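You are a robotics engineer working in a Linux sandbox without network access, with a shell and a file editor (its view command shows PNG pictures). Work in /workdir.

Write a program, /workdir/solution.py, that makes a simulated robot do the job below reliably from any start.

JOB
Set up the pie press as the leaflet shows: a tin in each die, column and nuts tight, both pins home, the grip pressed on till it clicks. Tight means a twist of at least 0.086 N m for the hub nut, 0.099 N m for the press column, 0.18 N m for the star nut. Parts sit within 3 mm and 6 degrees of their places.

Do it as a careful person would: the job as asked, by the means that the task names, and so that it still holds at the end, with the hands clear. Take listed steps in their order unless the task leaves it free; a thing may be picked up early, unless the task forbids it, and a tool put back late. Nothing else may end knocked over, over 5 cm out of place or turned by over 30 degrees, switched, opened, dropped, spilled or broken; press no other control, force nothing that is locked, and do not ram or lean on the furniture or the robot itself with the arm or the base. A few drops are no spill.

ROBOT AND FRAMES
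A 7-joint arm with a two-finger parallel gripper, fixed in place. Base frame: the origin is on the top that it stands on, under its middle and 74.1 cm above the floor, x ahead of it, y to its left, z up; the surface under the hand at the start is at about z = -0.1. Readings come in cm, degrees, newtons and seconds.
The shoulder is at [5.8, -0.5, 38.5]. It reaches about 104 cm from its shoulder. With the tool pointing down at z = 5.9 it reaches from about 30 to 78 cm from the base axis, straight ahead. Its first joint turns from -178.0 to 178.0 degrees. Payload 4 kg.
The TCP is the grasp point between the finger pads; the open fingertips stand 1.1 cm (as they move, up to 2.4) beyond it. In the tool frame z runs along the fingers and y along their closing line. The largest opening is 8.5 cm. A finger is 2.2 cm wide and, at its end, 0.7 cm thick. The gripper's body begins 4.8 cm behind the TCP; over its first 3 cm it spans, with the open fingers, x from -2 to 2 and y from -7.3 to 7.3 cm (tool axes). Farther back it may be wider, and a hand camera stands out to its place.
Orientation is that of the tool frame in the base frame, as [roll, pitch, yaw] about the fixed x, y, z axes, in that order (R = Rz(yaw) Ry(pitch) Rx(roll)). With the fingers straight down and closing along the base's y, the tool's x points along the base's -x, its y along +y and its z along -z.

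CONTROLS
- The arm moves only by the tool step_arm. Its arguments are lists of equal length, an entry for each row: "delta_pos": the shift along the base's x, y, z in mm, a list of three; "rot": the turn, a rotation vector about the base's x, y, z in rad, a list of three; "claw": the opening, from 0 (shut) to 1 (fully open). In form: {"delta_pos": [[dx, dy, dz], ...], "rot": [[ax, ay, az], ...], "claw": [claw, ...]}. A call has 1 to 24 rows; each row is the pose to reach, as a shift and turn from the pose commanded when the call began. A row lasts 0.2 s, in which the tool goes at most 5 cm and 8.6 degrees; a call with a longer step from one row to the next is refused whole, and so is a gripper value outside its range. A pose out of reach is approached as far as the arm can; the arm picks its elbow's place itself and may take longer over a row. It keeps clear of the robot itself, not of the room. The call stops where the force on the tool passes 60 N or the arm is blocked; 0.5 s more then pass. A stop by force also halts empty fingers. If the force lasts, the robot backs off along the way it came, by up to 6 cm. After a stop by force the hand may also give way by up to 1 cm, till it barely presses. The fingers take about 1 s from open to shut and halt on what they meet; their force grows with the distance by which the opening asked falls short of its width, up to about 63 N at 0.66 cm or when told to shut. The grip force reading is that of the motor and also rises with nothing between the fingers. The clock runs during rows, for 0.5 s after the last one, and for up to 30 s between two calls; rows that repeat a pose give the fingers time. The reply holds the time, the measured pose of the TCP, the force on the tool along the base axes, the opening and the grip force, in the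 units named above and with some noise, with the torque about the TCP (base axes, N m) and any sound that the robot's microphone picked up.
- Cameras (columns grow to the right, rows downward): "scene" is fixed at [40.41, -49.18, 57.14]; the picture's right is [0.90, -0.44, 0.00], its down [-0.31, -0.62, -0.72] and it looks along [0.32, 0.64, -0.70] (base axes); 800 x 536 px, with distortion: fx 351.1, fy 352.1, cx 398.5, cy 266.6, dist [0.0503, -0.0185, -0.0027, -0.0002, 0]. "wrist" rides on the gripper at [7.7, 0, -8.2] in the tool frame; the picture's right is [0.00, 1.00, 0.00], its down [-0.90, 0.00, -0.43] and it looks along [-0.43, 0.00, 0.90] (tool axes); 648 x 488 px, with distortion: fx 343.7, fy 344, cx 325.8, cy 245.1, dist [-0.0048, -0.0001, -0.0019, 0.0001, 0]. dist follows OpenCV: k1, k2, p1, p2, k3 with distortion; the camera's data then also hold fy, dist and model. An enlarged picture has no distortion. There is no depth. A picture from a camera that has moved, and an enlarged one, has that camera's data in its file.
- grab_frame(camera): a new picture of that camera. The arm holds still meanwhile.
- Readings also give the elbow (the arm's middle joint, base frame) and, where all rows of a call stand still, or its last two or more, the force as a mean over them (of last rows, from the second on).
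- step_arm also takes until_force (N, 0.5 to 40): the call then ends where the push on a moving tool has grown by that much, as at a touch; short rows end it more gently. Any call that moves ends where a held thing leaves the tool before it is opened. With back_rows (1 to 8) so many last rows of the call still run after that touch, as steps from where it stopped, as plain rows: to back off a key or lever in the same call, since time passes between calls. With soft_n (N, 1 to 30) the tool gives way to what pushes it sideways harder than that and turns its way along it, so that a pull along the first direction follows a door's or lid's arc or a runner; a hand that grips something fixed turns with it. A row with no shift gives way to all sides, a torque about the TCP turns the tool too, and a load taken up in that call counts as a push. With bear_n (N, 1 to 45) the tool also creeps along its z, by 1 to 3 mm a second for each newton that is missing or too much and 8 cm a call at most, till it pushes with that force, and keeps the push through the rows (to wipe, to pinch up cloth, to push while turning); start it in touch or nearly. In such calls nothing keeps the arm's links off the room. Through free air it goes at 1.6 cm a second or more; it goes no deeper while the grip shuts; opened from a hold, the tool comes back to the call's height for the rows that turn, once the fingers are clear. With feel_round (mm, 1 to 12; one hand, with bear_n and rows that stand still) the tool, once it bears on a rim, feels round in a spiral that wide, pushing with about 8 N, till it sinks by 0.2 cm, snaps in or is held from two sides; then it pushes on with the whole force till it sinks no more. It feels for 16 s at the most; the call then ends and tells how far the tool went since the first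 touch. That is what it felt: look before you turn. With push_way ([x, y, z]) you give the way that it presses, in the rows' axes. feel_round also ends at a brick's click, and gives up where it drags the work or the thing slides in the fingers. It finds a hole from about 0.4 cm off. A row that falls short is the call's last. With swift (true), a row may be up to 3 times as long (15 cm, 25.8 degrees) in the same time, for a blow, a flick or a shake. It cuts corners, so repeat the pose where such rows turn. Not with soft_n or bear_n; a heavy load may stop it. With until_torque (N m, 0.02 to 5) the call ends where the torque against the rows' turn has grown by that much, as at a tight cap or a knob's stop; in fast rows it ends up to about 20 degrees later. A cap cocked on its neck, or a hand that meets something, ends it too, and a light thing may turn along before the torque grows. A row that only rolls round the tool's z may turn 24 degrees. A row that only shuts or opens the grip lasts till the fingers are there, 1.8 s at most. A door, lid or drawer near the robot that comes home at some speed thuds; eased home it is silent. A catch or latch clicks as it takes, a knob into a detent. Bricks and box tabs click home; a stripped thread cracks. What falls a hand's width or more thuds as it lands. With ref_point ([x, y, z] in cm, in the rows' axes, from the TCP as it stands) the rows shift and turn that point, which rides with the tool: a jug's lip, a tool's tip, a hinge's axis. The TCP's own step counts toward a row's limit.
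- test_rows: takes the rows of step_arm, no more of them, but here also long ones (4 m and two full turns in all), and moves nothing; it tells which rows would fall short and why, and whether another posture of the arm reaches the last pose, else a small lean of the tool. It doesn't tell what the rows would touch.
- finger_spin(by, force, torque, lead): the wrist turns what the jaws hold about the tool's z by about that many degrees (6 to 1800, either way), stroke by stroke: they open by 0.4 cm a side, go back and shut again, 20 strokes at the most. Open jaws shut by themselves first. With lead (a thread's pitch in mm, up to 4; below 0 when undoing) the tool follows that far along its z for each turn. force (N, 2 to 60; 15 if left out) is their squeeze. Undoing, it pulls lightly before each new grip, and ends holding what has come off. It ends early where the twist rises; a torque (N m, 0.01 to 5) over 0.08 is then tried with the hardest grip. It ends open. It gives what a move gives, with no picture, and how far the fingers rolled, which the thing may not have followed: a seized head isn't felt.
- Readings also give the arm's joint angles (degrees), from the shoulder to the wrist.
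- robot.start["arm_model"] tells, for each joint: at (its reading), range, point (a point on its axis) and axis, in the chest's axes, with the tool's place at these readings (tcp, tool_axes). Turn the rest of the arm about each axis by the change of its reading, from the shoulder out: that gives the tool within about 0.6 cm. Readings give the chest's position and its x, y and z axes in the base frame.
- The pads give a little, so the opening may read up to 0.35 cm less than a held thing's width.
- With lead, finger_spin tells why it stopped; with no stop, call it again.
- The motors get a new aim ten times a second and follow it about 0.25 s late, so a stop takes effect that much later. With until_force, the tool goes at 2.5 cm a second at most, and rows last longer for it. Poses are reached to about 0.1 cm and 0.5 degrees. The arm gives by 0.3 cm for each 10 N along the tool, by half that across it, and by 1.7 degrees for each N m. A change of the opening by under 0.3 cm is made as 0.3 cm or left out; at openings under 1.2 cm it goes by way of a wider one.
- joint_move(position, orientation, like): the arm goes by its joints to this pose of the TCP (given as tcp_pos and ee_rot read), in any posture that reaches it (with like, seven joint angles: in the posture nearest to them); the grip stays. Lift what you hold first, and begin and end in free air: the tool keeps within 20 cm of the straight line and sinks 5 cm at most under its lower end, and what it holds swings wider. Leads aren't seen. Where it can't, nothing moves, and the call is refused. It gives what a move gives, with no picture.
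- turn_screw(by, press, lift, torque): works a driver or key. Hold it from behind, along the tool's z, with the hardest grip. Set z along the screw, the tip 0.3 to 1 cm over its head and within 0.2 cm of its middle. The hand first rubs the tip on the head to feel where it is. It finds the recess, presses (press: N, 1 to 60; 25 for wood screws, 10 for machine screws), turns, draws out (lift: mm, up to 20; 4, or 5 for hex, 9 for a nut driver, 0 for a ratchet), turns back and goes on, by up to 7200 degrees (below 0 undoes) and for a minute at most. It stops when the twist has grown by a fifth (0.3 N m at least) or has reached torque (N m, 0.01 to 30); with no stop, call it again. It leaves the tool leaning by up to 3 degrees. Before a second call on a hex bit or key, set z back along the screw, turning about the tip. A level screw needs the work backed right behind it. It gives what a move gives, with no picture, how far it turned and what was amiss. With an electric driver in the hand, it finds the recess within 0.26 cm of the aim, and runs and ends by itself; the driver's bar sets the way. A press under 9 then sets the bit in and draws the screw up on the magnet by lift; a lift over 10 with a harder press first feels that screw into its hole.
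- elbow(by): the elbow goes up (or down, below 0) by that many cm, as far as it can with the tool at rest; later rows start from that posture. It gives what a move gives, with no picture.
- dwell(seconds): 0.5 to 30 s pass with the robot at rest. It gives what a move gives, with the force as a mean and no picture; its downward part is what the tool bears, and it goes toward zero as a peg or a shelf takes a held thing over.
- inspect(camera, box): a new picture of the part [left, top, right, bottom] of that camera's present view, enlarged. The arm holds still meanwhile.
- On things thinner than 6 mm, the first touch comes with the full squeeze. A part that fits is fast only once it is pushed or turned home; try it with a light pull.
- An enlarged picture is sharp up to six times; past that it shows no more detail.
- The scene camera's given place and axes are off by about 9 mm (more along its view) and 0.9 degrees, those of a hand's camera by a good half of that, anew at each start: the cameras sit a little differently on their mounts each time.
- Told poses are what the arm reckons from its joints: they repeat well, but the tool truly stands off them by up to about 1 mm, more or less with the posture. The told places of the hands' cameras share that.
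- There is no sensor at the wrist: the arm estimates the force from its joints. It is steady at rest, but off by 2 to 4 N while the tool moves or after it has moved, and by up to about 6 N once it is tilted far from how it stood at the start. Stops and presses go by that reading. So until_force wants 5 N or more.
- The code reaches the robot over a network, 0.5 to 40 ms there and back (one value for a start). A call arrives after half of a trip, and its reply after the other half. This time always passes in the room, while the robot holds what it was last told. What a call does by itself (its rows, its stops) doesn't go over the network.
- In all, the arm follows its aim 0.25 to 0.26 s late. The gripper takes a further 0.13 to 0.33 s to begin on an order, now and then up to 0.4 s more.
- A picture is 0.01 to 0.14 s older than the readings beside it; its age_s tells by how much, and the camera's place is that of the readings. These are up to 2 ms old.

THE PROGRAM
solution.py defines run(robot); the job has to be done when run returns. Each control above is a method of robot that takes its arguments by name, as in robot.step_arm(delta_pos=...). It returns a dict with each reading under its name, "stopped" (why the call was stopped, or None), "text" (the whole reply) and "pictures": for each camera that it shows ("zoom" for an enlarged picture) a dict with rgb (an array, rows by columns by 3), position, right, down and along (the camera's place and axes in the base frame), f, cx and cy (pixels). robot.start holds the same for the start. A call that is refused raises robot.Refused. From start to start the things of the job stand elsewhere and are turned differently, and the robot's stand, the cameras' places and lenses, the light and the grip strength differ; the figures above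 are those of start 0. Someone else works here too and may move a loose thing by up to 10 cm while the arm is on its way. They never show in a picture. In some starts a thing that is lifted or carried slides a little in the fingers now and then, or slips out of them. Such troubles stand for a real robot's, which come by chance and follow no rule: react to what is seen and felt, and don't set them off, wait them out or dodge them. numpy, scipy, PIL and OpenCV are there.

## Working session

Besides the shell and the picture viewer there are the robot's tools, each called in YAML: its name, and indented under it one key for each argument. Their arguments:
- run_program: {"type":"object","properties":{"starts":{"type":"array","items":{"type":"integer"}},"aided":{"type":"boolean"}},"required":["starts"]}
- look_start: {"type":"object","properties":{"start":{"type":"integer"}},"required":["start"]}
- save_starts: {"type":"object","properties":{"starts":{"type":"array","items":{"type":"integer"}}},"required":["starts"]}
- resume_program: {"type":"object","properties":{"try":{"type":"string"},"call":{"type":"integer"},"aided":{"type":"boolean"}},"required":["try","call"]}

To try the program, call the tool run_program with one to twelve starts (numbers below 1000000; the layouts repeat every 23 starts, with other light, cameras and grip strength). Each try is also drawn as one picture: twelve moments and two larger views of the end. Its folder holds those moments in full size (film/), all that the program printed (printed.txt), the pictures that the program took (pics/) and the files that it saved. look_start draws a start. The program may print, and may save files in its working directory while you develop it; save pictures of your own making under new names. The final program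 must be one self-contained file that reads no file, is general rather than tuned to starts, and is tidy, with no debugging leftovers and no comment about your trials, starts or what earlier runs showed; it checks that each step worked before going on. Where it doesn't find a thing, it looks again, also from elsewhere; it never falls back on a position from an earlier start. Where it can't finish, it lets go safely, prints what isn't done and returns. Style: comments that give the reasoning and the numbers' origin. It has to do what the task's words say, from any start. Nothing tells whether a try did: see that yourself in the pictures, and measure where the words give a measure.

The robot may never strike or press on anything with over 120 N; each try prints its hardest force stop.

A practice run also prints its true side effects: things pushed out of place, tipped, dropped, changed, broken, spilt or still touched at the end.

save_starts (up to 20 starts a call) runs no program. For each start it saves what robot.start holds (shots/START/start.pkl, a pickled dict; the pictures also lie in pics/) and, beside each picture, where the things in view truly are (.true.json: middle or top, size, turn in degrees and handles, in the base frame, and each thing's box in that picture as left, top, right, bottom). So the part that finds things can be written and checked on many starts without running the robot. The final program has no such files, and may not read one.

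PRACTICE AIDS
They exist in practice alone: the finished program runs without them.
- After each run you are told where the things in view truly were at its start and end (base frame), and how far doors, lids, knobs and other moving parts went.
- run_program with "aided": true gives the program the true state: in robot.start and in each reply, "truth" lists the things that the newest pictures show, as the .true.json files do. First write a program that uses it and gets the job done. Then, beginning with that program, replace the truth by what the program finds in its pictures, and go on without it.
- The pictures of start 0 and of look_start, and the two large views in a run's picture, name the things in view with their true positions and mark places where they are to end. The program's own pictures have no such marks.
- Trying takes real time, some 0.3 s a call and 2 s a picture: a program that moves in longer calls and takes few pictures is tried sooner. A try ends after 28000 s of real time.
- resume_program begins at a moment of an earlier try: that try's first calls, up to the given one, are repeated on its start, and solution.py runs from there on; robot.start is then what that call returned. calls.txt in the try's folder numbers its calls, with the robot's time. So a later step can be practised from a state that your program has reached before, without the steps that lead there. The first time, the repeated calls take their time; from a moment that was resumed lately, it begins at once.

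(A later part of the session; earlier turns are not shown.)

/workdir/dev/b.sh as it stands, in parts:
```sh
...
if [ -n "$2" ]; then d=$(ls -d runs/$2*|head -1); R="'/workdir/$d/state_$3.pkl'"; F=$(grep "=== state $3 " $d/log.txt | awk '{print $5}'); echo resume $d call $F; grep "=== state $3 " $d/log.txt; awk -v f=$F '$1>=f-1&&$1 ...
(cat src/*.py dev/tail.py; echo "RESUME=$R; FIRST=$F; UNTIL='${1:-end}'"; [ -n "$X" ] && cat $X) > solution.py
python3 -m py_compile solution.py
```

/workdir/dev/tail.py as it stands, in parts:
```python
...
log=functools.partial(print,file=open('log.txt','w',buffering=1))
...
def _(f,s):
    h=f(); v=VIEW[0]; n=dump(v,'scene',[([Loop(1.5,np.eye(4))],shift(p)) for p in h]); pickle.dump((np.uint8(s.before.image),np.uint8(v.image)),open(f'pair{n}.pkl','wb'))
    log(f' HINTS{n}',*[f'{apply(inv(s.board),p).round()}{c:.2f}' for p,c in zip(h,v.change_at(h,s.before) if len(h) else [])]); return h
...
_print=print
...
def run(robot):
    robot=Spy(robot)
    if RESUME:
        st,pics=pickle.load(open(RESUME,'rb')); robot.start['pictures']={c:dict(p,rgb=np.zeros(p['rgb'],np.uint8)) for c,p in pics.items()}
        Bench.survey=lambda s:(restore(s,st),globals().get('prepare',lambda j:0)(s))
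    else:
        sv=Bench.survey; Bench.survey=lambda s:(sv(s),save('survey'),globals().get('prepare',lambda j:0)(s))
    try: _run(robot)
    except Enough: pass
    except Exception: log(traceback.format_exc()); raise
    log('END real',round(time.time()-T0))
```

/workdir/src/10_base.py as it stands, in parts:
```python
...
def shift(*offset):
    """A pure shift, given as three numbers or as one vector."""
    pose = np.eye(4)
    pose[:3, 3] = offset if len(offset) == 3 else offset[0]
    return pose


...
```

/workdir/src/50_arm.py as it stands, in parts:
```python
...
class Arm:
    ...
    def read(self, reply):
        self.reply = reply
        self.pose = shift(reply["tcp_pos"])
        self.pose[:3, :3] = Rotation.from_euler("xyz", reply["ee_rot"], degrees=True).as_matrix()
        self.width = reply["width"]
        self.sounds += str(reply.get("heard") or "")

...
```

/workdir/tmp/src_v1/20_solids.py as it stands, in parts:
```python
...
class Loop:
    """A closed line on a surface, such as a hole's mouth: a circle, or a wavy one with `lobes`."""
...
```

```bash
cd /workdir && cat src/70_bench.py
```

```text
# ---------------------------------------------------------------------------
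# Keeping track of the work.
# ---------------------------------------------------------------------------

BASE = PLATE + SPINDLE + STUD
PLATE_CORNERS = [(x, y, 0) for x in (-9.5, 9.5) for y in (-9.5, 14.5)]

SEEN = 0.45         # a model laid over clutter matches about a third of its edges, over its part most
CLEARLY = 0.06      # a freer fit always matches a little better; it has to gain this much to be believed
PATCH = 12.0        # side of the square that is searched for a missing part in one picture

ROUGHLY = Leeway((2, 2, 1, 0.6, 0.6, 4), (1.6, 1.6, 1.0), 0.4, [a * Z for a in (-2, 0, 2)])
SHOVED = Leeway((2, 2, 0, 0, 0, 4), (3, 3, 0), 0.3, grid((0, 0, 8), 2))
STANDING = Leeway((0.5, 0.5, 0, 0, 0, 2), (0.45, 0.45, 0), 0.15)
SEATED = Leeway((0.08, 0.08, 0.02, 0.1, 0.1, 1.5), (0.1, 0.1, 0), 0.1)
ASKEW = Leeway((0.5, 0.5, 0.3, 5, 5, 8), (0.6, 0.6, 0.6), 0.2, grid((8, 8, 0), 8))
# These are in tool axes: the pads centre a part, and mostly it only slides and swivels between them.
GRIPPED = Leeway((0.05, 0.03, 0.02, 0.1, 0.3, 0.1), (0.1, 0, 0), 0.1)
SLIPPED = Leeway((0.6, 0.04, 0.6, 0.5, 10, 0.5), (1.2, 0, 1.5), 0.15, grid((0, 24, 0), 4))
TWISTED = Leeway((0.6, 0.3, 0.6, 10, 10, 15), (0.6, 0.3, 0.6), 0.15, grid((10, 10, 20), 10))


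class Bench:
    """Knows where the press and the parts are, looks for them and moves the hand among them."""

    def __init__(self, robot):
        self.arm = Arm(robot)
        self.eye = Eye(robot, self.arm)
        self.board, self.bodies = None, {}      # the board's frame is the press frame as first found
        self.fixed_to_press = ["plate", "spindle", "stud"]
        self.held = self.grasp = None           # the part in the fingers, and its pose in the tool frame
        self.hold = None                        # how it is pinched
        self.plate_seen = None                  # the plate's pose as it last showed from the rest pose
        self.before = None                      # the scene camera's picture from before the present step

    @property
    def press(self):
        return self.bodies["plate"].pose

    def room(self, *without):
        # The leaflet's stand begins 3 to 14 cm behind the board, and behind any part that has fallen there.
        rear = max(BOARD_HIGH[1], *(body.points(inv(self.board) @ body.pose)[:, 1].max()
                                    for body in self.bodies.values())) + 3
        return Room(self.board, rear, [body for body in self.bodies.values() if body not in (self.held, *without)])

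    def loose_near(self, part, pose, reach):
        """The other parts not yet fitted that come within reach of a part at a pose, the nearest first."""
        gaps = {body: box_distances(body.points(inv(pose) @ body.pose), part.box.low, part.box.high).min()
                for name, body in self.bodies.items()
                if isinstance(body, Part) and body is not part and name not in self.fixed_to_press}
        return [other for other in sorted(gaps, key=gaps.get) if gaps[other] < reach]

    def screens(self, body, point):
        """Shapes and poses of what may hide a body at a point from the hand camera."""
        near = [(other.shape, other.pose) for other in self.bodies.values()
                if other not in (body, self.held) and norm(other.middle() - point) < 12 + other.radius]
        if self.held not in (None, body):
            near.append((self.held.shape, self.arm.pose @ self.grasp))
        return near

    def load(self):
        """What moves with the tool, as pairs of a pose in its frame and boxes."""
        hand = [(np.eye(4), limits(hand_shape(self.arm.width)))]
        return hand + [(self.grasp, limits([self.held.box]))] if self.held else hand

    def travel(self, goal):
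        """Takes the hand, with what it holds, to a pose by a clear way. The wrist has to arrive with
        room to turn on."""
        arm, pace = self.arm, 2.0 if self.held else 3.4
        for last_try in (False, False, True):
            stopped = arm.glide(*self.room().route(arm.aim, goal, self.load(), pace), pace=pace + 1.5) or ""
            joint_at_end = "at its end" in arm.reply["text"]
            self.check_grip()
            arrived = norm(place(arm.pose) - place(goal)) < 0.2 and norm(turn_between(arm.pose, goal)) < 1
            if arrived and (last_try or not arm.is_wound_up()):
                return
            if last_try or "force" in stopped or "outside" in stopped:
                raise Trouble(f"the hand did not arrive ({stopped})")
            if joint_at_end or arm.is_wound_up():
                arm.unwind_above(goal, SWIVEL)

    def check_grip(self):
        """Fingers that have lost their part go on to the opening asked, which takes them a moment."""
        if not self.held:
            return
        if self.arm.width < self.hold.width - 0.3 or "left the tool" in (self.arm.reply["stopped"] or ""):
            self.arm.wait()
        if self.arm.width < self.arm.claw * FULL_OPENING + 0.1:
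            part, self.held = self.held, None
            part.lost_at = self.arm.pose @ self.grasp
            raise Trouble(f"the {part.name} is not in the fingers")

    def find_plate(self):
        """The press frame to about 1 cm, from the first of several pictures that shows the plate."""
        for camera, pose in (("wrist", REST), ("wrist", tool_pose((48, 0, 37), -25)),
                             ("wrist", tool_pose((63, 0, 37), 180)), ("scene", tool_pose((35, 25, 37), -90))):
            self.arm.glide(pose)
            view = self.eye.picture(camera)
            found = [locate(view, BASE, guess, [], guess, ROUGHLY) for guess in plate_candidates(view)]
            press, quality = max(found, key=lambda result: result[1], default=(None, 0))
            if quality > SEEN:
                return level(press)
        raise Trouble("the base plate is not to be seen")

    def survey(self):
        """Measures the press frame together with the hand camera's true mount. The fits leave under
        1 mm of play, far less than the told mount is off. Pictures from all round tell the two
        apart, since an error of the mount turns with the hand and the plate does not."""
        self.arm.rest()
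        press = self.find_plate()
        middle = apply(press, np.mean(PLATE_CORNERS, 0))
        views, corners = [], []
        for yaw, lean in ((-45, 18), (-80, -15), (-160, 0), (-200, -25), (-270, 15), (-300, -5)):
            self.arm.glide(self.eye.viewpoint(middle, 36, bearing(middle) + yaw, lean))
            view = self.eye.look_at(apply(press, PLATE_CORNERS), 2)
            found, quality = locate(view, BASE, press, [], press, ROUGHLY)
            if quality > 0.6:
                views.append(view)
                corners.append(view.pixels(apply(inv(view.pose) @ found, PLATE_CORNERS)))
        if len(views) < 4:
            raise Trouble("the base plate does not show clearly enough")

        # The unknowns: the mount (6), the press frame (4) and the arm's own error at each picture (3).
        def poses(k):
            return lambda x: (shift(x[10 + 3 * k:13 + 3 * k]) @ views[k].told @ shift(x[:3]) @ turn(x[3:6]),
                              shift(x[6:9]) @ press @ turn(x[9] * Z))

        def misfit(x):
            pairs = [poses(k)(x) for k in range(len(views))]
            pixels = [view.pixels(apply(inv(camera) @ plate, PLATE_CORNERS))
                      for view, (camera, plate) in zip(views, pairs)]
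            return np.r_[x / spread, np.subtract(pixels, corners).ravel()]

        spread = np.r_[[0.6] * 6, [3.0] * 4, [0.035] * 3 * len(views)]
        x = fit_edges([(view, BASE, [], poses(k)) for k, view in enumerate(views)],
                      least_squares(misfit, 0 * spread).x, spread, (0.15, 0.08, 0.04, 0.04))
        self.eye.mount = shift(x[:3]) @ turn(x[3:6])
        self.board = poses(0)(x)[1]
        self.bodies = lay_out(self.board)
        self.before = self.overview()

    def viewpoints(self, target, distance):
        """Up to three tool poses that look at a point from different sides, with nothing in between."""
        room, load = self.room(), self.load()
        poses = [self.eye.viewpoint(target, distance + more, bearing(target) + yaw, lean)
                 for yaw in range(-300, -20, 30) for lean in range(-60, 61, 15) for more in (0, 7)]
        cameras = np.array([place(pose @ self.eye.on_tool) for pose in poses])
        near, screens = target + grid((2, 2, 0), 2), self.screens(None, target)
        costs = vec(*[room.cost(pose, [self.arm.width]) for pose in poses])
        for k in np.flatnonzero(costs < np.inf):
            ray = cameras[k] - target
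            costs[k] += norm(ray) / 5 + 8 * hidden_by(screens, near + 3 * unit(ray), cameras[k]).mean()
            if min(room.least_gap(poses[k], load, 3.0), 1.5 * reach_margin(poses[k])) < 3.0:
                costs[k] = np.inf
        return [poses[k] for k in best_apart(1 / (1 + costs), cameras, 3, 0.45 * distance)]

    def withdraw(self):
        """Goes to the rest pose. The plate stands loose on the board, and a sideways push may have
        shifted the whole press; seen from one and the same posture, a shift of 1.5 mm shows."""
        with suppress(Trouble):
            self.travel(REST)
        self.arm.rest()
        self.arm.wait()
        plate = self.bodies["plate"]
        found, quality = locate(self.eye.look_at(plate.points(), 3), PLATE, plate.pose,
                                self.screens(plate, plate.middle()), plate.pose, SHOVED)
        if quality < SEEN:
            raise Trouble("the base plate is not where it was")
        if self.plate_seen is None:
            self.plate_seen = found
        if abs(plate.points(found) - plate.points(self.plate_seen)).max() > 0.15:
            change, self.plate_seen = found @ inv(self.plate_seen), found
            for name in self.fixed_to_press:
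                self.bodies[name].pose = change @ self.bodies[name].pose

    def measure(self, part, pose, frame, *leeways):
        """Fits a part near a pose in a new picture; None if it isn't there. One picture shows depth
        poorly, so each wider leeway has to give a clearly better match than those before it."""
        view = self.eye.look_at(part.points(pose), 1.0)
        others = self.screens(part, part.middle(pose))
        best, to_beat = None, SEEN
        for leeway in leeways:
            found, quality = locate(view, part.shape, pose, others, frame, leeway)
            if quality > to_beat:
                best, to_beat = found, quality
            # The lever is seen edge on, where a wrong height and slope can match better by chance.
            to_beat += CLEARLY * (2.5 if part.shape is LEVER else 1)
            if to_beat > 0.88:      # hardly any fit matches better than that
                break
        return best

    def sight(self, part, likely=STANDING):
        """Looks closely at a part where it was last known, and tells whether it is there."""
        found = self.measure(part, part.pose, shift(part.middle()), likely, ASKEW)
        part.pose, part.lost_at = (part.pose, part.pose) if found is None else (found, None)
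        return found is not None

    def visit(self, part):
        """Goes to look at a part, from up to three sides, and searches for it if it is gone. Tells
        whether it is still where it was."""
        known = part.pose
        for viewpoint in self.viewpoints(part.middle(), 16 + part.radius):
            self.travel(viewpoint)
            there = self.sight(part) and part.sits_at(known)
            part.pose = known
            if there:
                return True
        part.lost_at = known
        self.search(part)
        return part.sits_at(known)

    def candidates(self, part, view, spot, leaning):
        """Poses near a spot at which a picture may show the part, the likeliest first. Every attitude
        is tried at every place, at the height where the part would rest there."""
        room, step = self.room(part), float(np.clip(part.radius / 10, 0.28, 0.5))
        spots, guesses, scores = spot + grid((PATCH / 2 + 1, PATCH / 2 + 1, 0), step), [], []
        for twin in self.bodies.values():
            if twin.shape is part.shape and twin is not part and twin.lost_at is None:
                spots = spots[np.linalg.norm((spots - twin.middle())[:, :2], axis=1) > 1.5]
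        for attitude in part.resting(8) + (part.leaning(12) if leaning else []):
            places = room.settled(part.points(attitude), spots)
            middle = np.median(places, 0)
            score = view.scan(part.shape, shift(middle) @ attitude, [], places - middle, step)
            for k in best_apart(score, places, 3, 1.5):
                guesses.append(shift(places[k]) @ attitude)
                scores.append(score[k])
        marks = np.array([np.r_[part.middle(pose), 3 * pose[:3, 2], 3 * pose[:3, 1] * (part.repeat == 360)]
                          for pose in guesses])
        guesses = [guesses[k] for k in best_apart(scores, marks, 24, 1.0)]
        guesses += [pose for pose in (part.pose, part.lost_at, part.seat) if pose is not None]
        found = sorted((self.refine(part, [view], guess, step) for guess in guesses), key=lambda pair: -pair[1])
        middles = np.array([part.middle(pose) for pose, _ in found])
        return [found[k][0] for k in best_apart([quality - SEEN for _, quality in found], middles, 2, 1.0)]

    def refine(self, part, views, pose, slack):
        """Fits a part, free in all directions, to pictures. Returns its pose and its match, in which the
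        worst picture counts most. A few edges match anywhere, so a part that is largely hidden counts less."""
        frame, others = shift(part.middle(pose)), self.screens(part, part.middle(pose))
        terms = [(view, part.shape, others, lambda x, view=view: (view.pose, nudged(pose, frame, x))) for view in views]
        found = nudged(pose, frame, fit_edges(terms, np.zeros(6), (1, 1, 1, 15, 15, 15), np.geomspace(slack, 0.02, 6)))
        if any(twin.shape is part.shape and twin is not part and twin.lost_at is None
               and norm(twin.middle() - part.middle(found)) < 1 for twin in self.bodies.values()):
            return found, 0.0
        matches = [view.match(part.shape, found, others) * min(1, view.share_shown(part.points(found), others) / 0.6) ** 0.4
                   for view in views]
        return found, (min(matches) + np.mean(matches)) / 2

    def cross_check(self, part, view, pose):
        """Looks at a candidate from another side, which also fixes its depth. Returns its pose or None."""
        middle = part.middle(pose)
        ray = unit(place(view.pose) - middle)
        self.travel(min(self.viewpoints(middle, 18 + part.radius), default=REST,
                        key=lambda tool: unit(place(tool @ self.eye.on_tool) - middle) @ ray))
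        second = self.eye.look_at(part.points(pose), 1.5)
        pose, _ = locate(second, part.shape, pose, self.screens(part, middle), shift(middle) @ turn(swing(Z, ray)),
                         Leeway((0.1, 0.1, 1.5, 0, 0, 0), (0, 0, 2.4), 0.2))
        pose, quality = self.refine(part, [view, second], pose, 0.15)
        if quality < SEEN + CLEARLY:
            return None
        # A thin part can only be pinched if its height is exact, and what it lies flat on tells that best.
        if not part.repeat:
            pose = pose @ turn(heading(pose[2, :3]) * Z)
        for up in part.ups:
            flat = turn_about(part.middle(pose), swing(pose[:3, :3] @ up, Z)) @ pose
            flat = shift(self.room(part).settled(part.points(flat), np.zeros((1, 3)))[0]) @ flat
            if abs(part.points(flat) - part.points(pose)).max() < NEARLY:
                return flat
        return pose

    def overview(self):
        return self.eye.look_at(apply(self.board, grid((42, 21, 0), 21) + BOARD * Z), 6, "scene")

    def changed_spots(self):
        """Where the table looks different from before the present step, the clearest first."""
        self.withdraw()
        spots = apply(self.board, grid((56, 30, 0), 1.0) + 10 * Y)
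        spots = self.room().settled(np.zeros((1, 3)), spots) + 0.5 * Z
        return spots[best_apart(self.overview().change_at(spots, self.before) - 0.04, spots, 5, PATCH / 2)]

    def search(self, part, hints=None):
        """If a part is missing, finds it: first where something has changed, then patch by patch outward
        from where it was lost. Near there it may lean on something or be hidden from one side."""
        if part.lost_at is None:
            return
        hints = self.changed_spots() if hints is None else hints
        last = part.middle(part.lost_at)
        spots = last * (X + Y) + self.press[2, 3] * Z + grid((4 * PATCH, 4 * PATCH, 0), PATCH)
        spots = list(spots[box_distances(apply(inv(self.board), spots), BOARD_LOW, BOARD_HIGH + 5 * Y) < 6])
        spots += [] if part.seat is None else [part.middle(part.seat)]
        ranked = [(0.2 * k, hint) for k, hint in enumerate(hints)]
        ranked += [(0.3 + norm((spot - last)[:2]) / PATCH, spot) for spot in spots]
        looks = sorted((rank + side, k, side) for k, (rank, _) in enumerate(ranked) for side in range(3))
        for _, k, side in looks[:40]:
            rank, spot = ranked[k]
            with suppress(Trouble):
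                for viewpoint in self.viewpoints(spot, 22 + part.radius)[side:side + 1]:
                    self.travel(viewpoint)
                    view = self.eye.look_at([spot], 0.7 * PATCH + part.radius)
                    for pose in self.candidates(part, view, spot, leaning=rank < 1.8):
                        found = self.cross_check(part, view, pose)
                        if found is not None:
                            part.pose, part.lost_at = found, None
                            return
        raise Trouble(f"the {part.name} is not to be found")
```

```bash
cd /workdir && cat src/80_job.py
```

```text
# ---------------------------------------------------------------------------
# Handling a part.
# ---------------------------------------------------------------------------

TOUCH = 8.0         # N: clear of the force reading's noise, and well under the 20 that slide the press

# Sideways offsets to try when a part stops at a hole's mouth. The chamfers guide it in from
# about 0.1 cm off, so neighbouring tries lie about that far apart.
AROUND = [0 * X] * 2 + [apply(turn(angle * Z), radius * X) for radius, count in ((0.12, 6), (0.24, 10))
                        for angle in np.arange(count) * 360 / count]
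ACROSS = [offset * X for offset in (0, -0.05, 0.05, 0, -0.1, 0.1, -0.05, 0.05, -0.15, 0.15, -0.1, 0.1, -0.2, 0.2)]


class Fitter(Bench):
    """Picks parts up, pushes them into their places and lets them go."""

    def pick(self, part, seat, above=0.0):
        """Lifts a part so that it can be left `above` its seat. If it lies badly for that, it is first
        set down another way, or what hems it in is moved. Returns the goal, turned to suit the hold."""
        part.seat, goal = seat, seat @ shift(above * Z)
        for other in self.loose_near(part, seat, 0.3):
            if not self.move_aside(other):
                raise Trouble(f"the {other.name} is in the way and can't be taken")
        for _ in range(8):
            self.search(part)
            room = self.room(part)
            direct = room.transfer(part, part.pose, goal)
            if direct.hold:
                if self.take(part, direct):
                    self.lift()
                    return direct.end
            elif (stage := room.detour(part, goal)).hold:
                self.move_over(part, stage)
            elif not any(self.room(part, other).detour(part, goal).hold and self.move_aside(other)
                         for other in self.loose_near(part, part.pose, 6)[:3]):
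                self.drag_out(part)
        raise Trouble(f"the {part.name} can't be taken as it lies")

    def move_aside(self, part):
        """Takes a part to the handiest free spot, and tells whether there is a way to do so."""
        self.search(part)
        room = self.room(part)
        transfers = [room.transfer(part, part.pose, spot) for spot in room.free_poses(part)]
        best = min(transfers, key=lambda transfer: transfer.cost, default=Transfer())
        if best.hold:
            self.move_over(part, best)
        return bool(best.hold)

    def drag_out(self, part):
        """Where the fingers can't get round a part, their shut tips press on it and draw it into the open."""
        room, points = self.room(part), part.points()
        way = room.way_out(part)
        if way is None:
            raise Trouble(f"the {part.name} is caught on all sides")
        top = points[(points[:, 2] - 0.7 * np.linalg.norm((points - part.middle())[:, :2], axis=1)).argmax()]
        tools = [tool_pose(top, yaw, lean) @ shift(-fingertip(0) * Z)
                 for yaw in range(0, 360, 15) for lean in range(-60, 61, 15)]
        costs = vec(*[room.cost(tool, [0]) + room.cost(shift(way) @ tool, [0]) for tool in tools])
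        if costs.min() == np.inf:
            raise Trouble(f"the fingers can't get at the {part.name}")
        self.arm.open_to(0)
        self.travel(shift(2 * Z) @ tools[costs.argmin()])
        self.arm.slide(-2.6 * Z, pace=0.12, until_force=0.75 * TOUCH)
        self.arm.slide(way - 0.1 * Z, pace=0.4, until_force=1.5 * TOUCH)
        self.arm.slide(3 * Z, pace=1.0)
        part.lost_at = shift(way) @ part.pose

    def move_over(self, part, transfer):
        """Takes a part to a free spot."""
        if self.take(part, transfer):
            self.lift()
            self.bring(shift(3 * Z) @ transfer.end)
            self.push(shift(-0.1 * Z) @ transfer.end)
            self.release(transfer.end)

    def take(self, part, transfer):
        """Pinches a part. Returns False if a last look shows that it is no longer where it was."""
        arm, hold, tool, expected = self.arm, transfer.hold, transfer.tool, part.pose
        points = part.points(inv(tool))
        clear = fingertip(hold.width) - points[abs(points[:, 0]) < 1.5, 2].min()    # fingertips just off the part
        arm.open_to(hold.width + part.gap(hold))
        self.travel(expected @ tool @ shift(-(clear + 2) * Z))
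        if shoulder_load(arm.pose, part.mass) > 0.95 and arm.reply["elbow"][2] > SHOULDER[2] + 5:
            arm.swing_elbow_out()
        if not self.sight(part) or abs(part.points() - part.points(expected)).max() > 1.0:
            return False
        arm.glide(part.pose @ tool @ shift(-(clear + 0.3) * Z))
        # A washer that lies flat is so thin that the fingertips have to go right down onto the top.
        arm.move(part.pose @ tool @ shift(0.12 * (part.shape is WASHER) * Z), pace=0.4, until_force=1.5 * TOUCH)
        self.hold = hold
        if norm(place(arm.pose) - place(part.pose @ tool)) > NEARLY:
            raise Trouble(f"the fingers met something on the way to the {part.name}")
        arm.open_to(hold.width - part.squeeze)
        grasp = inv(arm.pose) @ part.pose
        self.held, self.grasp = part, shift(-apply(grasp, hold.point)[1] * Y) @ grasp
        self.check_grip()
        return True

    def lift(self):
        """Raises the held part off its peg, or draws it out of its hole. At full stretch the arm may
        lack the strength; then it draws the part toward itself as it rises."""
        part, height = self.held, self.arm.pose[2, 3]
        self.arm.slide(3.2 * (part.seat[:3, 2] if part.is_entered() else Z), pace=0.5, until_force=3 * TOUCH)
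        self.check_grip()
        if self.arm.pose[2, 3] < height + 2 and shoulder_load(self.arm.pose, part.mass) > 0.95:
            self.arm.slide(6 * unit((SHOULDER - place(self.arm.pose)) * (X + Y)), pace=0.5, until_force=2 * TOUCH)
        self.look_in_hand()

    def look_in_hand(self):
        """Measures how the part sits in the fingers, where it may have slid."""
        self.check_grip()
        pose, frame = self.arm.pose @ self.grasp, self.arm.pose.copy()
        frame[:3, 3] = apply(pose, self.hold.point)
        found = self.measure(self.held, pose, frame, GRIPPED, SLIPPED, TWISTED)
        if found is None:
            self.arm.wait()
            self.check_grip()
            raise Trouble(f"the {self.held.name} does not show in the fingers")
        self.grasp = inv(self.arm.pose) @ found

    def bring(self, pose):
        """Carries the held part to a pose, and sees how it is held there."""
        self.travel(pose @ inv(self.grasp))
        self.look_in_hand()

    def short_of(self, goal):
        return apply(inv(goal), place(self.arm.pose @ self.grasp))[2]

    def push(self, goal, force=TOUCH):
        """Moves the held part to a pose, or as far as it goes with a force. A stop takes a quarter
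        of a second, so the rows are as short as one call allows, down to 1.5 mm."""
        tool = goal @ inv(self.grasp)
        self.arm.move(tool, pace=max(0.15, norm(place(tool) - place(self.arm.aim)) / 23), until_force=force)
        self.check_grip()

    def try_insert(self, goal, depth, beyond, nearly=NEARLY):
        """Pushes the held part `depth` along the goal's -z, aiming `beyond` the goal so that it
        seats. Tells whether it went in; if not, it is drawn back."""
        self.arm.glide(goal @ shift((depth + 0.25) * Z) @ inv(self.grasp), pace=1.5)
        self.check_grip()
        self.push(goal @ shift(-beyond * Z))
        self.look_in_hand()
        if self.short_of(goal) < nearly:
            return True
        self.arm.slide(max(0.3, depth + 0.25 - self.short_of(goal)) * goal[:3, 2], pace=1.0)
        self.check_grip()
        return False

    def insert(self, goal, depth, beyond=0.3, offsets=AROUND, nearly=NEARLY):
        """Tries the goal and then places a little to its side. Returns the one where the part went in."""
        for offset in offsets:
            if self.try_insert(goal @ shift(offset), depth, beyond, nearly):
                return goal @ shift(offset)
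        raise Trouble(f"the {self.held.name} does not go in")

    def release(self, pose):
        """Leaves the held part, which should come to rest at the pose."""
        self.held.pose, self.held = pose, None
        self.back_off()

    def back_off(self):
        """Opens the fingers and draws them back far enough to see what they were round."""
        self.arm.open_to(max(self.arm.width, self.hold.width + GAP))
        self.arm.glide(self.arm.aim @ shift(-(self.hold.bite + 4.5) * Z), pace=1.5)
        self.hold = None

    def let_go(self):
        """Frees the hand after trouble. A held part goes back to where it was taken from, or as far
        toward there as the hand gets, and is lowered till it touches."""
        if self.held:
            with suppress(Trouble):
                self.travel(shift(3 * Z) @ self.held.pose @ inv(self.grasp))
        if self.held:
            height = (self.arm.pose @ self.grasp)[2, 3] - self.held.pose[2, 3]
            self.arm.slide(-(height + 0.1) * Z, pace=0.2, until_force=TOUCH)
            self.release(self.arm.pose @ self.grasp)
        if self.hold:
            self.back_off()


# ---------------------------------------------------------------------------
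# The leaflet's steps. Seats are given in the press frame; their heights are
# the sums of the sizes of the parts beneath.
# ---------------------------------------------------------------------------

ON_STUD = shift(COLUMN_Y * Y)
ON_TANG = shift(-5.2 * Y) @ Z_TO_FRONT      # the grip in the lever's frame
IN_HEAD = shift(PIVOT + (1.09 - 3.2) * X) @ Z_TO_X      # the pivot pin, with its knob at the head's cheek
THREAD = 0.68       # how far above its seat a screwed part rests on the thread's start
# Dies are taken from near to far. The farthest needs a flat hand, so it gets the side toward the robot.
STATIONS = [shift(DIE_RING * way) for way in (Y, -X, -Y, X)]
# Light parts that a falling one could knock out of their seats, each with the part that locks it in.
LOCKS = {"tin 1": "punch", "tin 2": None, "tin 3": None, "tin 4": None, "punch": "head", "lever": "pivot pin"}


class Assembly(Fitter):

    def steps(self):
        """Each part in the leaflet's order, with what fits it. The twists asked are about twice the
        job's, since the wrist's torque is only an estimate; the leads are those of M10 and M8."""
        yield "column", partial(self.screw_on, seat=ON_STUD, stud=1.42, lead=1.5, torque=0.2, guides=["plate"])
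        # With a drop, the fingers can't go all the way: the column's top, the plate or the die is in their way.
        yield "sleeve", partial(self.put, seat=ON_STUD @ shift(0.8 * Z), depth=13.8, guides=["column"], drop=1.9)
        yield "washer", partial(self.put, seat=np.eye(4), depth=5.06, guides=["spindle"], drop=0.85)
        yield "turntable", partial(self.put, seat=shift(0.3 * Z), depth=4.76, guides=["plate", "sleeve", "column"])
        yield "hub nut", partial(self.screw_on, seat=shift(3.87 * Z), stud=1.2, lead=1.25, torque=0.18,
                                 guides=["spindle", "turntable"])
        yield "index pin", self.fit_index_pin
        for k, station in enumerate(STATIONS, 1):
            yield f"die {k}", partial(self.put, seat=station @ shift(0.43 * Z), depth=0.87, guides=["turntable"])
        for k, station in enumerate(STATIONS, 1):
            yield f"tin {k}", partial(self.put, seat=station @ shift(1.65 * Z), depth=1.5, drop=0.65)
        yield "punch", partial(self.put, seat=STATIONS[0] @ shift(1.76 * Z), depth=2.1, drop=0.02)
        yield "head", partial(self.put, seat=ON_STUD @ shift(7.0 * Z), depth=7.6)
        yield "lever", self.fit_lever
        yield "star nut", partial(self.screw_on, seat=ON_STUD @ shift(13.4 * Z), stud=1.2, lead=1.25, torque=0.32,
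                                  guides=["column"])
        yield "pivot pin", self.fit_pivot_pin
        yield "grip", self.fit_grip

    def missing(self):
        return [name for name, _ in self.steps() if name not in self.fixed_to_press]

    def assemble(self):
        """Fits the first part that is missing, till none is. After trouble it frees the hand, sees
        how things lie and tries again."""
        fits, setbacks = dict(self.steps()), Counter()
        while self.missing():
            part = self.bodies[self.missing()[0]]
            try:
                if setbacks[part]:
                    self.take_stock(part)
                else:
                    self.withdraw()
                    self.before = self.overview()
                fits[part.name](part)
                self.fixed_to_press.append(part.name)
                if not self.missing():
                    self.review(["tin 2", "tin 3", "tin 4", "grip"])
            except Trouble as trouble:
                setbacks[part] += 1
                if setbacks[part] > 6:
                    raise
                print(f"Setback at the {part.name}: {trouble}.")
                self.let_go()

    def take_stock(self, part):
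        """Finds a part that was lost, and looks at those that it may have knocked."""
        hints = self.changed_spots()
        self.search(part, hints)
        for other in self.bodies.values():
            if (isinstance(other, Part) and other is not part
                    and any(norm((spot - other.middle())[:2]) < other.radius + 3 for spot in (part.middle(), *hints))):
                if other.name not in self.fixed_to_press:
                    self.visit(other)
                elif other.name in LOCKS and LOCKS[other.name] not in self.fixed_to_press:
                    self.review([other.name])

    def review(self, names):
        """Checks that fitted parts are still in their places."""
        for name in names:
            self.fixed_to_press.remove(name)
            if not self.visit(self.bodies[name]):
                raise Trouble(f"the {name} is out of its place")
            self.fixed_to_press.append(name)

    def offer(self, goal, depth, guides):
        """Brings the held part to 2.5 cm before its hole. The arm's error changes with its posture,
        so the guides, the bodies round the hole, are measured from there. Returns the goal corrected."""
        self.bring(goal @ shift((depth + 2.5) * Z))
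        if not guides:
            return goal
        mouth = apply(goal, depth * Z)
        view = self.eye.look_at([mouth], 12 if "plate" in guides else max(3.0, self.held.box.high[0] + 0.5))
        terms = [(view, body.shape, self.screens(body, mouth), lambda x, body=body: (view.pose, shift(x) @ body.pose))
                 for body in map(self.bodies.get, guides)]
        return shift(fit_edges(terms, np.zeros(3), (0.1, 0.1, 0.03), (0.12, 0.08, 0.04, 0.02))) @ goal

    def confirm(self, part, likely=SEATED):
        """Checks in a picture that a part sits at the pose where it was left."""
        left_at = part.pose
        if not self.sight(part, likely):
            raise Trouble(f"the {part.name} does not show in its place")
        if not part.sits_at(left_at):
            part.lost_at = part.pose
            raise Trouble(f"the {part.name} sits askew")
        part.centre_on(part.seat)

    def put(self, part, seat, depth, guides=(), drop=0.0):
        """Lowers a part over or into others; with a `drop`, it is let go that far above its seat."""
        if part.sits_at(self.press @ seat):     # it has slipped out of the fingers right into its place
            part.centre_on(self.press @ seat)
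            return
        goal = self.offer(self.pick(part, self.press @ seat, drop), depth - drop, guides)
        self.insert(goal, depth - drop, beyond=0.0 if drop else 0.3)
        self.release(goal @ shift(-drop * Z))
        self.confirm(part)

    def screw_on(self, part, seat, stud, lead, torque, guides):
        """Sets a part on a stud of that length and turns it till it is tight."""
        seat = self.press @ seat
        if not any(part.sits_at(seat @ shift(height * Z)) for height in np.linspace(0, THREAD, 5)):
            goal = self.offer(self.pick(part, seat @ shift(THREAD * Z)), stud - THREAD, guides)
            self.insert(goal, stud - THREAD)
            # The fingers turn about the tool's z; a part off that axis would wrench at the stud.
            if norm(place(self.grasp)[:2]) > 0.2 or norm(swing(-Z, self.grasp[:3, 2])) > 2.5:
                self.release(goal)
        if not self.held and not self.take(part, self.room(part).from_above(part)):
            raise Trouble(f"the {part.name} is not on its stud")
        for _ in range(5):      # a call gives two to three turns, and the threads are six long
            stopped = self.arm.call("finger_spin", by=1800, lead=lead, torque=torque)["stopped"]
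            if stopped:
                break
        part.seat = seat
        self.release(seat)
        self.confirm(part, SEATED._replace(turns=grid((0, 0, part.repeat / 2), 3), spread=SEATED.spread[:5] + (30,)))
        if "torque asked" not in (stopped or ""):
            raise Trouble(f"the {part.name} did not come tight ({stopped})")

    def fit_index_pin(self, pin):
        """The pin goes through the turntable into the plate. If the turntable has turned, the pin
        is first put into it alone and draws it round."""
        goal = self.pick(pin, self.press @ shift(BUSH - 1.1 * Z))
        turntable = self.bodies["turntable"]
        self.bring(goal @ shift(4.9 * Z))
        turned = Leeway((0.03, 0.03, 0, 0, 0, 20), (0, 0, 0), 0.2, grid((0, 0, 45), 2))
        found = self.measure(turntable, turntable.pose, turntable.pose, turned, ASKEW)
        if found is None:
            raise Trouble("the turntable does not show in its place")
        offset = min((apply(found @ turn(90 * k * Z), BUSH) - place(goal) for k in range(4)), key=norm) * (X + Y)
        if norm(offset) > 0.12:
            self.insert(shift(offset) @ goal @ shift(1.5 * Z), 0.9, beyond=0.0)
            self.push(goal @ shift(1.5 * Z))
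            self.arm.slide(2 * Z, pace=1.0)
        turntable.pose = self.press @ shift(0.3 * Z)
        goal = self.offer(goal, 2.4, ["turntable"])
        self.insert(goal, 2.4)
        self.release(goal)
        self.confirm(pin)

    def sight_head(self):
        """Even under a tight star nut the head can swivel about the column, with all that it carries."""
        head = self.bodies["head"]
        swivelled = Leeway((0.08, 0.08, 0.03, 0, 0, 4), (0.1, 0.1, 0), 0.1, grid((0, 0, 9), 1.5))
        found = self.measure(head, head.pose, head.pose, swivelled)
        if found is None:
            raise Trouble("the head does not show in its place")
        change = found @ inv(head.pose)
        for name in {"punch", "head", "lever", "pivot pin", "grip"}.intersection(self.fixed_to_press):
            self.bodies[name].pose = change @ self.bodies[name].pose

    def look_at_head(self):
        """Measures the head from above and in front, much as the hand stands for lever and grip."""
        self.arm.open_to(5.0)
        self.travel(self.eye.viewpoint(apply(self.bodies["head"].pose, PIVOT - 3.5 * Y), 20,
                                       heading(self.press[:3, 1]), 0))
        self.sight_head()

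    def square_head(self):
        """Each degree of swivel takes the punch 1.1 mm off its tin's middle. A pinch of the punch's
        guide, which is 2.8 cm wide, centres it again."""
        head, yaw = self.bodies["head"], heading(self.press[:3, 1])
        for allowed in (0.8, 1.1, 1.4, 1.7):
            self.look_at_head()
            swivel = wrap(heading(head.pose[:3, 1]) - yaw)
            if abs(swivel) < allowed:
                return
            tool = tool_pose(apply(head.pose @ turn(-swivel * Z), (0, -6.4, 1.5 + fingertip(2.8))), yaw)
            self.travel(shift(5.5 * Z) @ tool)
            self.arm.move(tool, pace=0.4, until_force=TOUCH)
            if norm(place(self.arm.pose) - place(tool)) < NEARLY:
                self.arm.open_to(2.6)
                self.arm.open_to(5.0)
            self.arm.glide(shift(5.5 * Z) @ tool, pace=1.5)
        raise Trouble("the head does not stay over the tin")

    def fit_lever(self, lever):
        """The slot is hardly wider than the lever. The lever goes in 0.3 cm clear of the slot's back,
        so that only the sideways fit matters, and is then slid back till the cross holes meet."""
        self.look_at_head()
        goal = self.pick(lever, self.bodies["head"].pose @ shift(PIVOT - 0.05 * Z))
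        ahead = self.offer(goal @ shift(-0.3 * Y), 1.65, [])
        self.push(self.insert(ahead, 1.65, beyond=-0.1, offsets=ACROSS, nearly=0.7) @ shift(0, 0.3, 0.05))
        self.release(goal)
        self.confirm(lever)
        if abs(apply(inv(goal), place(lever.pose))[1]) > 0.15:      # what the pin's point can still draw in
            raise Trouble("the lever's hole is not in line with the head's")

    def fit_pivot_pin(self, pin):
        """The pin's friction swivels the head away from it. That jams a pin which lags the head and
        frees one which leads, so the pin is offered 1.5 degrees ahead of the head as it then stands."""
        head = self.bodies["head"]
        in_head = inv(head.pose) @ self.pick(pin, head.pose @ IN_HEAD)
        for offset in [0 * X] + AROUND[:8]:
            self.bring(head.pose @ in_head @ shift(5.7 * Z))
            self.sight_head()
            pin.seat = head.pose @ turn_about(PIVOT, -1.5 * Z) @ in_head
            if self.try_insert(pin.seat @ shift(offset), 3.2, beyond=0.2):
                self.release(pin.seat)
                self.sight_head()
                pin.pose = pin.seat = head.pose @ in_head
                self.confirm(pin, SEATED._replace(spread=(0.08, 0.08, 0.05, 2, 2, 2)))
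                return
        self.fixed_to_press.remove("lever")     # it may have shifted in its slot, so it is seated anew
        raise Trouble("the pivot pin does not go in")

    def sight_lever(self):
        lever = self.bodies["lever"]
        side_play = Leeway((0.15, 0.05, 0.02, 0, 0, 3), (0.3, 0, 0), 0.1, grid((0, 0, 4.5), 1.5))
        found = self.measure(lever, lever.pose, lever.pose, side_play)
        if found is None:
            raise Trouble("the lever does not show in its place")
        lever.pose = found

    def has_clicked(self):
        return "click" in self.arm.sounds or "snap" in self.arm.sounds

    def fit_grip(self, grip):
        """The lever has side play, so its tang is measured first. The grip is pushed harder only
        once it is on the tang, and is let go only after the click."""
        lever = self.bodies["lever"]
        if not (self.has_clicked() and norm(grip.middle() - grip.middle(lever.pose @ ON_TANG)) < 1):
            self.square_head()
            self.sight_lever()
            goal = self.offer(self.pick(grip, level(lever.pose) @ ON_TANG), 2.4, ["lever"])
            self.arm.sounds = ""
            self.click_home(self.insert(goal @ shift(1.2 * Z), 1.2, beyond=0.0) @ shift(-1.2 * Z))
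        self.square_head()
        self.sight_lever()
        grip.pose = level(lever.pose) @ turn(2 * X) @ ON_TANG       # its weight sinks the lever onto the punch
        if not self.sight(grip, SEATED._replace(spread=(0.15, 0.15, 0.1, 1, 1, 2))):
            raise Trouble("the grip does not show on the lever")

    def click_home(self, goal):
        for force in (12, 18, 26, 34, 40):
            # The arm gives by 0.15 cm for each 10 N, so the aim has to lie that much deeper.
            self.push(goal @ shift(-(0.1 + 0.015 * force) * Z), force)
            if self.has_clicked():
                self.release(goal)
                return
            self.look_in_hand()
        self.arm.slide(4 * goal[:3, 2], pace=0.5)
        raise Trouble("the grip did not click")


def run(robot):
    job = Assembly(robot)
    try:
        job.survey()
        job.assemble()
        print("The pie press is set up.")
    except (Trouble, robot.Refused) as trouble:
        print(f"Stopped: {trouble}. Not fitted: {', '.join(job.missing()) or 'nothing'}.")
        with suppress(Trouble, robot.Refused):
            job.let_go()
    with suppress(Trouble, robot.Refused):
        job.arm.rest()
```

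```bash
cd /workdir && python3 - <<'E'
import re
s=open('dev/tail.py').read()
s=s.replace("[([Loop(1.5,np.eye(4))],shift(p)) for p in h]","[([Loop(1.5,np.eye(4))],shift(p),[]) for p in h]")
s=s.replace("except Exception: log(traceback.format_exc()); raise","except Exception: log(traceback.format_exc()); _print('CRASH',traceback.format_exc()[-150:])")
open('dev/tail.py','w').write(s)
E
grep -v '^ok' tmp/p3_2.txt | cut -c1-200 | head -20; echo; grep -c '^ok' tmp/p3_2.txt; grep -v '^ok' tmp/p3_5.txt | cut -c1-200 | head; grep -c '^ok' tmp/p3_5.txt; echo; d=$(ls -d runs/028*145); grep -n 'NOTE\|PRINT\|take die' $d/log.txt | cut -c1-260 | tail -22
```

```text
FAIL there is no clear way for the hand head up [ 0.    0.13 -0.99] [29.14 12.58  1.26] ax [ 0.12 -0.05 -0.99] 9 s h1 l8>32 t98 c8 | h4 l62>37 t113 c18
FAIL there is no clear way for the hand head up [ 0.    0.13 -0.99] [22.58  6.22  1.26] ax [-0.13  0.01 -0.99] 9 s h1 l8>32 t-62 c8 | h4 l62>37 t113 c18
FAIL there is no clear way for the hand head up [ 0.    0.13 -0.99] [30.52  6.25  1.26] ax [-0.11 -0.07 -0.99] 9 s h1 l8>32 t-35 c8 | h4 l62>37 t113 c18
FAIL there is no clear way for the hand head up [ 0.    0.13 -0.99] [29.3   6.49  1.26] ax [ 0.1  -0.08 -0.99] 9 s h1 l8>32 t77 c8 | h4 l62>37 t113 c18

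152
63

86:take die 1 hold 0 lean 10 twist 106 cost 2.7 load 0.92 call 182
98:take die 2 hold 0 lean 20 twist 3 cost 4.8 load 0.94 call 206
110:take die 3 hold 0 lean 35 twist -3 cost 11.1 load 0.97 call 231
122:take die 4 hold 0 lean 55 twist 0 cost 16.4 load 0.99 call 257
126:NOTE unwind 18 [  49   84   56  138 -174   62  103]
127:NOTE refused joint_move it found no way there; nothing moved
128:NOTE refused joint_move it found no way there; nothing moved
129:NOTE refused joint_move it found no way there; nothing moved
130:NOTE refused joint_move it found no way there; nothing moved
131:NOTE refused joint_move it found no way there; nothing moved
132:NOTE refused joint_move it found no way there; nothing moved
133:PRINT Setback at the die 4: the arm finds no way to another posture.
```

```bash
cd /workdir && for s in 137 142; do d=$(ls -d runs/028*$s); sed -n '/DROPS/,/Traceback/p' $d/log.txt | cut -c1-220 | head -20; done; cat dev/ev.py dev/m.py dev/ed.py
```

```text
DROPS 0 ['column', 'die 3', 'grip', 'head', 'hub nut', 'index pin', 'lever', 'pivot pin', 'punch', 'sleeve', 'star nut', 'turntable', 'washer']
  !call 22 joint_move {} [26.4, 28.7, 33.8, 79.1, -15.8, 76.9, 97.5] [24.6, 8.49, 75.21]
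=== state stud call 25 t 51.3 real 42
take column hold 0 lean 0 twist 28 cost 0.0 load 0.62 call 26
 s1 column [0.69, 0.7] [-0.01  0.12  0.    0.    0.    0.  ] 
 gripped 2.19 32.9 [0.0, 1.3, 2.0] [ 21  38  34 124 -43  30  71]
 h2 column [0.77, 0.77] [-0.02  0.02 -0.   -0.07  0.21 -0.  ] 
NOTE injected drop column row 8
 h3 column [0.29, 0.49, 0.36] [-0.07  0.02 -0.01  0.01  0.12 -0.  ] NONE [ 0.45 -0.31 -0.31  0.26  1.03  0.74] 
PRINT Setback at the column: the column does not show in the fingers.
LET GO call 39
  !call 46 joint_move {} [26.5, 28.5, 33.9, 79.5, -15.8, 76.6, 97.7] [24.51, 8.49, 75.3]
 plate 0.95 [-0.01 -0.03 -0.01] 
=== state c49 call 49 t 88.0 real 96
Traceback (most recent call last):
DROPS 0 ['column', 'die 4', 'grip', 'head', 'hub nut', 'index pin', 'lever', 'pivot pin', 'punch', 'sleeve', 'star nut', 'tin 2', 'tin 3', 'tin 4', 'turntable', 'washer']
  !call 22 joint_move {} [26.3, 28.6, 33.5, 79.2, -15.6, 76.8, 97.5] [24.61, 8.49, 75.29]
=== state stud call 25 t 51.3 real 39
take column hold 0 lean 0 twist 25 cost 0.1 load 0.66 call 26
 s1 column [0.68, 0.73] [-0.03  0.12  0.    0.    0.   -0.  ] 
 gripped 2.2 31.8 [2.0, 0.3, 1.4] [ 27  40  36 117 -40  36  64]
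 h2 column [0.78, 0.78] [-0.01 -0.01 -0.   -0.22  0.34  0.  ] 
NOTE injected drop column row 8
 h3 column [0.24, 0.38, 0.37] [-0.06  0.01 -0.    0.01 -0.43  0.  ] NONE [-0.37  0.33  0.53 10.16  1.42  0.13] 
PRINT Setback at the column: the column does not show in the fingers.
LET GO call 39
  !call 46 joint_move {} [24.7, 28.2, 31.0, 79.2, -14.4, 76.6, 96.5] [24.6, 7.92, 75.4]
 plate 0.95 [ 0.01  0.01 -0.01] 
=== state c49 call 49 t 90.1 real 93
Traceback (most recent call last):
# events in the logs of a batch:  ev.py RUN [stop-pattern]
import sys,glob,re
for d in sorted(glob.glob(f'/workdir/runs/{sys.argv[1]}*')):
    try: L=[re.sub(' +',' ',l.rstrip()).replace('[ ','[') for l in open(d+'/log.txt')]
    except OSError: continue
    print('##',d.split('/')[-1],L[-1][:60]); pushes=0; part=''
    for l in L:
        if len(sys.argv)>2 and sys.argv[2] in l: break
        if l.startswith('take'): pushes=0; part=l
        if l.startswith(' push'): pushes+=1
        if l.startswith('===') and pushes>(2 if 'lever' in l or 'grip' in l else 1): print(' pushes',pushes,l[10:])
        show=any(k in l for k in('PRINT','SEARCH','FOUND','!moved','NONE','Error','NOTE')) or ('!call' in l and not any(k in l for k in('joint_move {}','elbow {}',"spin {'fingers",'torque asked',"'snap'}")))
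        m=re.search(r'WIDE \[(.*?)\]',l)
        if m:
            v=[abs(float(x)) for x in m[1].split()]; show|=max(v[:3])>.22 or max(v[3:5])>2.5
        m=re.search(r'^ [hs]\d.* T\[(.*?)\]',l)
        if m: show|=max(abs(float(x)) for x in m[1].split())>.2
        if show: print(l.replace("'stopped': 'stopped in ","").replace('; the commanded pose is now the measured one','').replace('out of reach, approached as far as the arm can','OOR').replace(' (1 is at the shoulder)','')[:190])
# m.py RUN o001 o002 ... ; an argument with a slash is RUN/pattern
import sys,cv2,numpy as np,glob
fs=[f for a in sys.argv[2:] for f in sorted(glob.glob(f'/workdir/runs/{sys.argv[1]}*{a}*' if '/' in a else f'/workdir/runs/{sys.argv[1]}*/{a}*'))]
ims=[cv2.resize(cv2.imread(f),(540,406),interpolation=cv2.INTER_AREA) for f in fs]
for im,f in zip(ims,fs): cv2.putText(im,'/'.join(f.split('/')[3:]),(4,16),0,.55,(0,255,255),1,cv2.LINE_AA)
n=3 if len(ims)>4 or len(ims)==3 else min(2,len(ims))
while len(ims)%n: ims.append(ims[0]*0)
cv2.imwrite('/workdir/tmp/v.png',np.vstack([np.hstack(ims[i:i+n]) for i in range(0,len(ims),n)]))
def sub(path,*pairs):
    path='/workdir/'+path; s=open(path).read()
    for old,new in zip(pairs[::2],pairs[1::2]):
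        assert s.count(old)==1,(s.count(old),old); s=s.replace(old,new)
    open(path,'w').write(s)
def cut(path,a,b,new):
    path='/workdir/'+path; s=open(path).read(); i=s.index(a); k=s.index(b,i) if b else len(s); open(path,'w').write(s[:i]+new+s[k:])
```

```bash
cd /workdir && python3 dev/m.py 028 137/o002 137/o003 142/o002 142/o003; d=$(ls -d runs/028*145); sed -n '108,128p' $d/log.txt | cut -c1-330; awk '$1>=255&&$1<=266' $d/calls.txt | cut -c1-200
```

```text
 plate 0.98 [ 0.03 -0.01 -0.02] 
=== state die2 call 230 t 670.4 real 1022
take die 3 hold 0 lean 35 twist -3 cost 11.1 load 0.97 call 231
 s51 die 3 [0.84] [-0.02 -0.05  0.    0.    0.    0.02] T[-0.05 -0.01  0.03] tilt 0 yaw 131.0
 gripped 5.75 81.4 [2.9, -0.6, 2.6] [ -3  84  43  39 -60  34  20]
 h52 die 3 [0.78, 0.78] [-0.03 -0.02  0.02 -0.    0.29 -0.  ] T[-0.1   0.01 -0.06] tilt 0 yaw 131.0
 h53 die 3 [0.82, 0.84] [ 0.01 -0.   -0.03 -0.02 -0.06 -0.01] T[-0.05  0.   -0.01] tilt 0 yaw 71.0
 offer54 [ 0.04 -0.07  0.04] [ 45  82  75  81 -50  54 -57]
 push [ 0.04 -0.06  0.26]  dF [-2.15  0.76  5.4 ] 5.75 81.1 call 245
 h55 die 3 [0.82] [ 0.02  0.02  0.   -0.01  0.01 -0.01] T[-0.03  0.01 -0.06] tilt 0 yaw 71.0
 s56 die 3 [0.86] [ 0.06 -0.03  0.04  0.02  0.02 -0.  ] T[-0.   -0.   -0.13] tilt 0 yaw 71.0
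  !call 253 joint_move {} [26.8, 28.7, 34.8, 79.3, -16.5, 76.9, 98.4] [24.6, 8.71, 75.2]
 plate 0.98 [ 0.01 -0.03 -0.01] 
=== state die3 call 256 t 712.4 real 1070
take die 4 hold 0 lean 55 twist 0 cost 16.4 load 0.99 call 257
 s57 die 4 [0.76, 0.83] [ 0.   -0.06  0.    0.    0.    3.33] WIDE [-0.02 -0.05  0.06  0.22  0.29 -1.51] T[-0.05  0.08 -0.03] tilt 0 yaw 131.0
 gripped 5.8 91.0 [2.3, 0.2, 1.7] [-22  91 -21  31 -99  -9 118]
 h58 die 4 [0.86] [-0.01 -0.04  0.05 -0.01  0.2  -0.02] T[-0.02  0.07 -0.07] tilt 0 yaw 131.0
NOTE unwind 18 [  49   84   56  138 -174   62  103]
NOTE refused joint_move it found no way there; nothing moved
NOTE refused joint_move it found no way there; nothing moved
255 711.4 s inspect
256 712.4 s step_arm
257 712.4 s inspect
258 714.5 s step_arm
259 719.9 s step_arm
260 721.4 s step_arm
261 721.4 s inspect
262 723.4 s step_arm
263 725.8 s step_arm
264 727.3 s step_arm
265 729.2 s step_arm
266 729.2 s inspect
```

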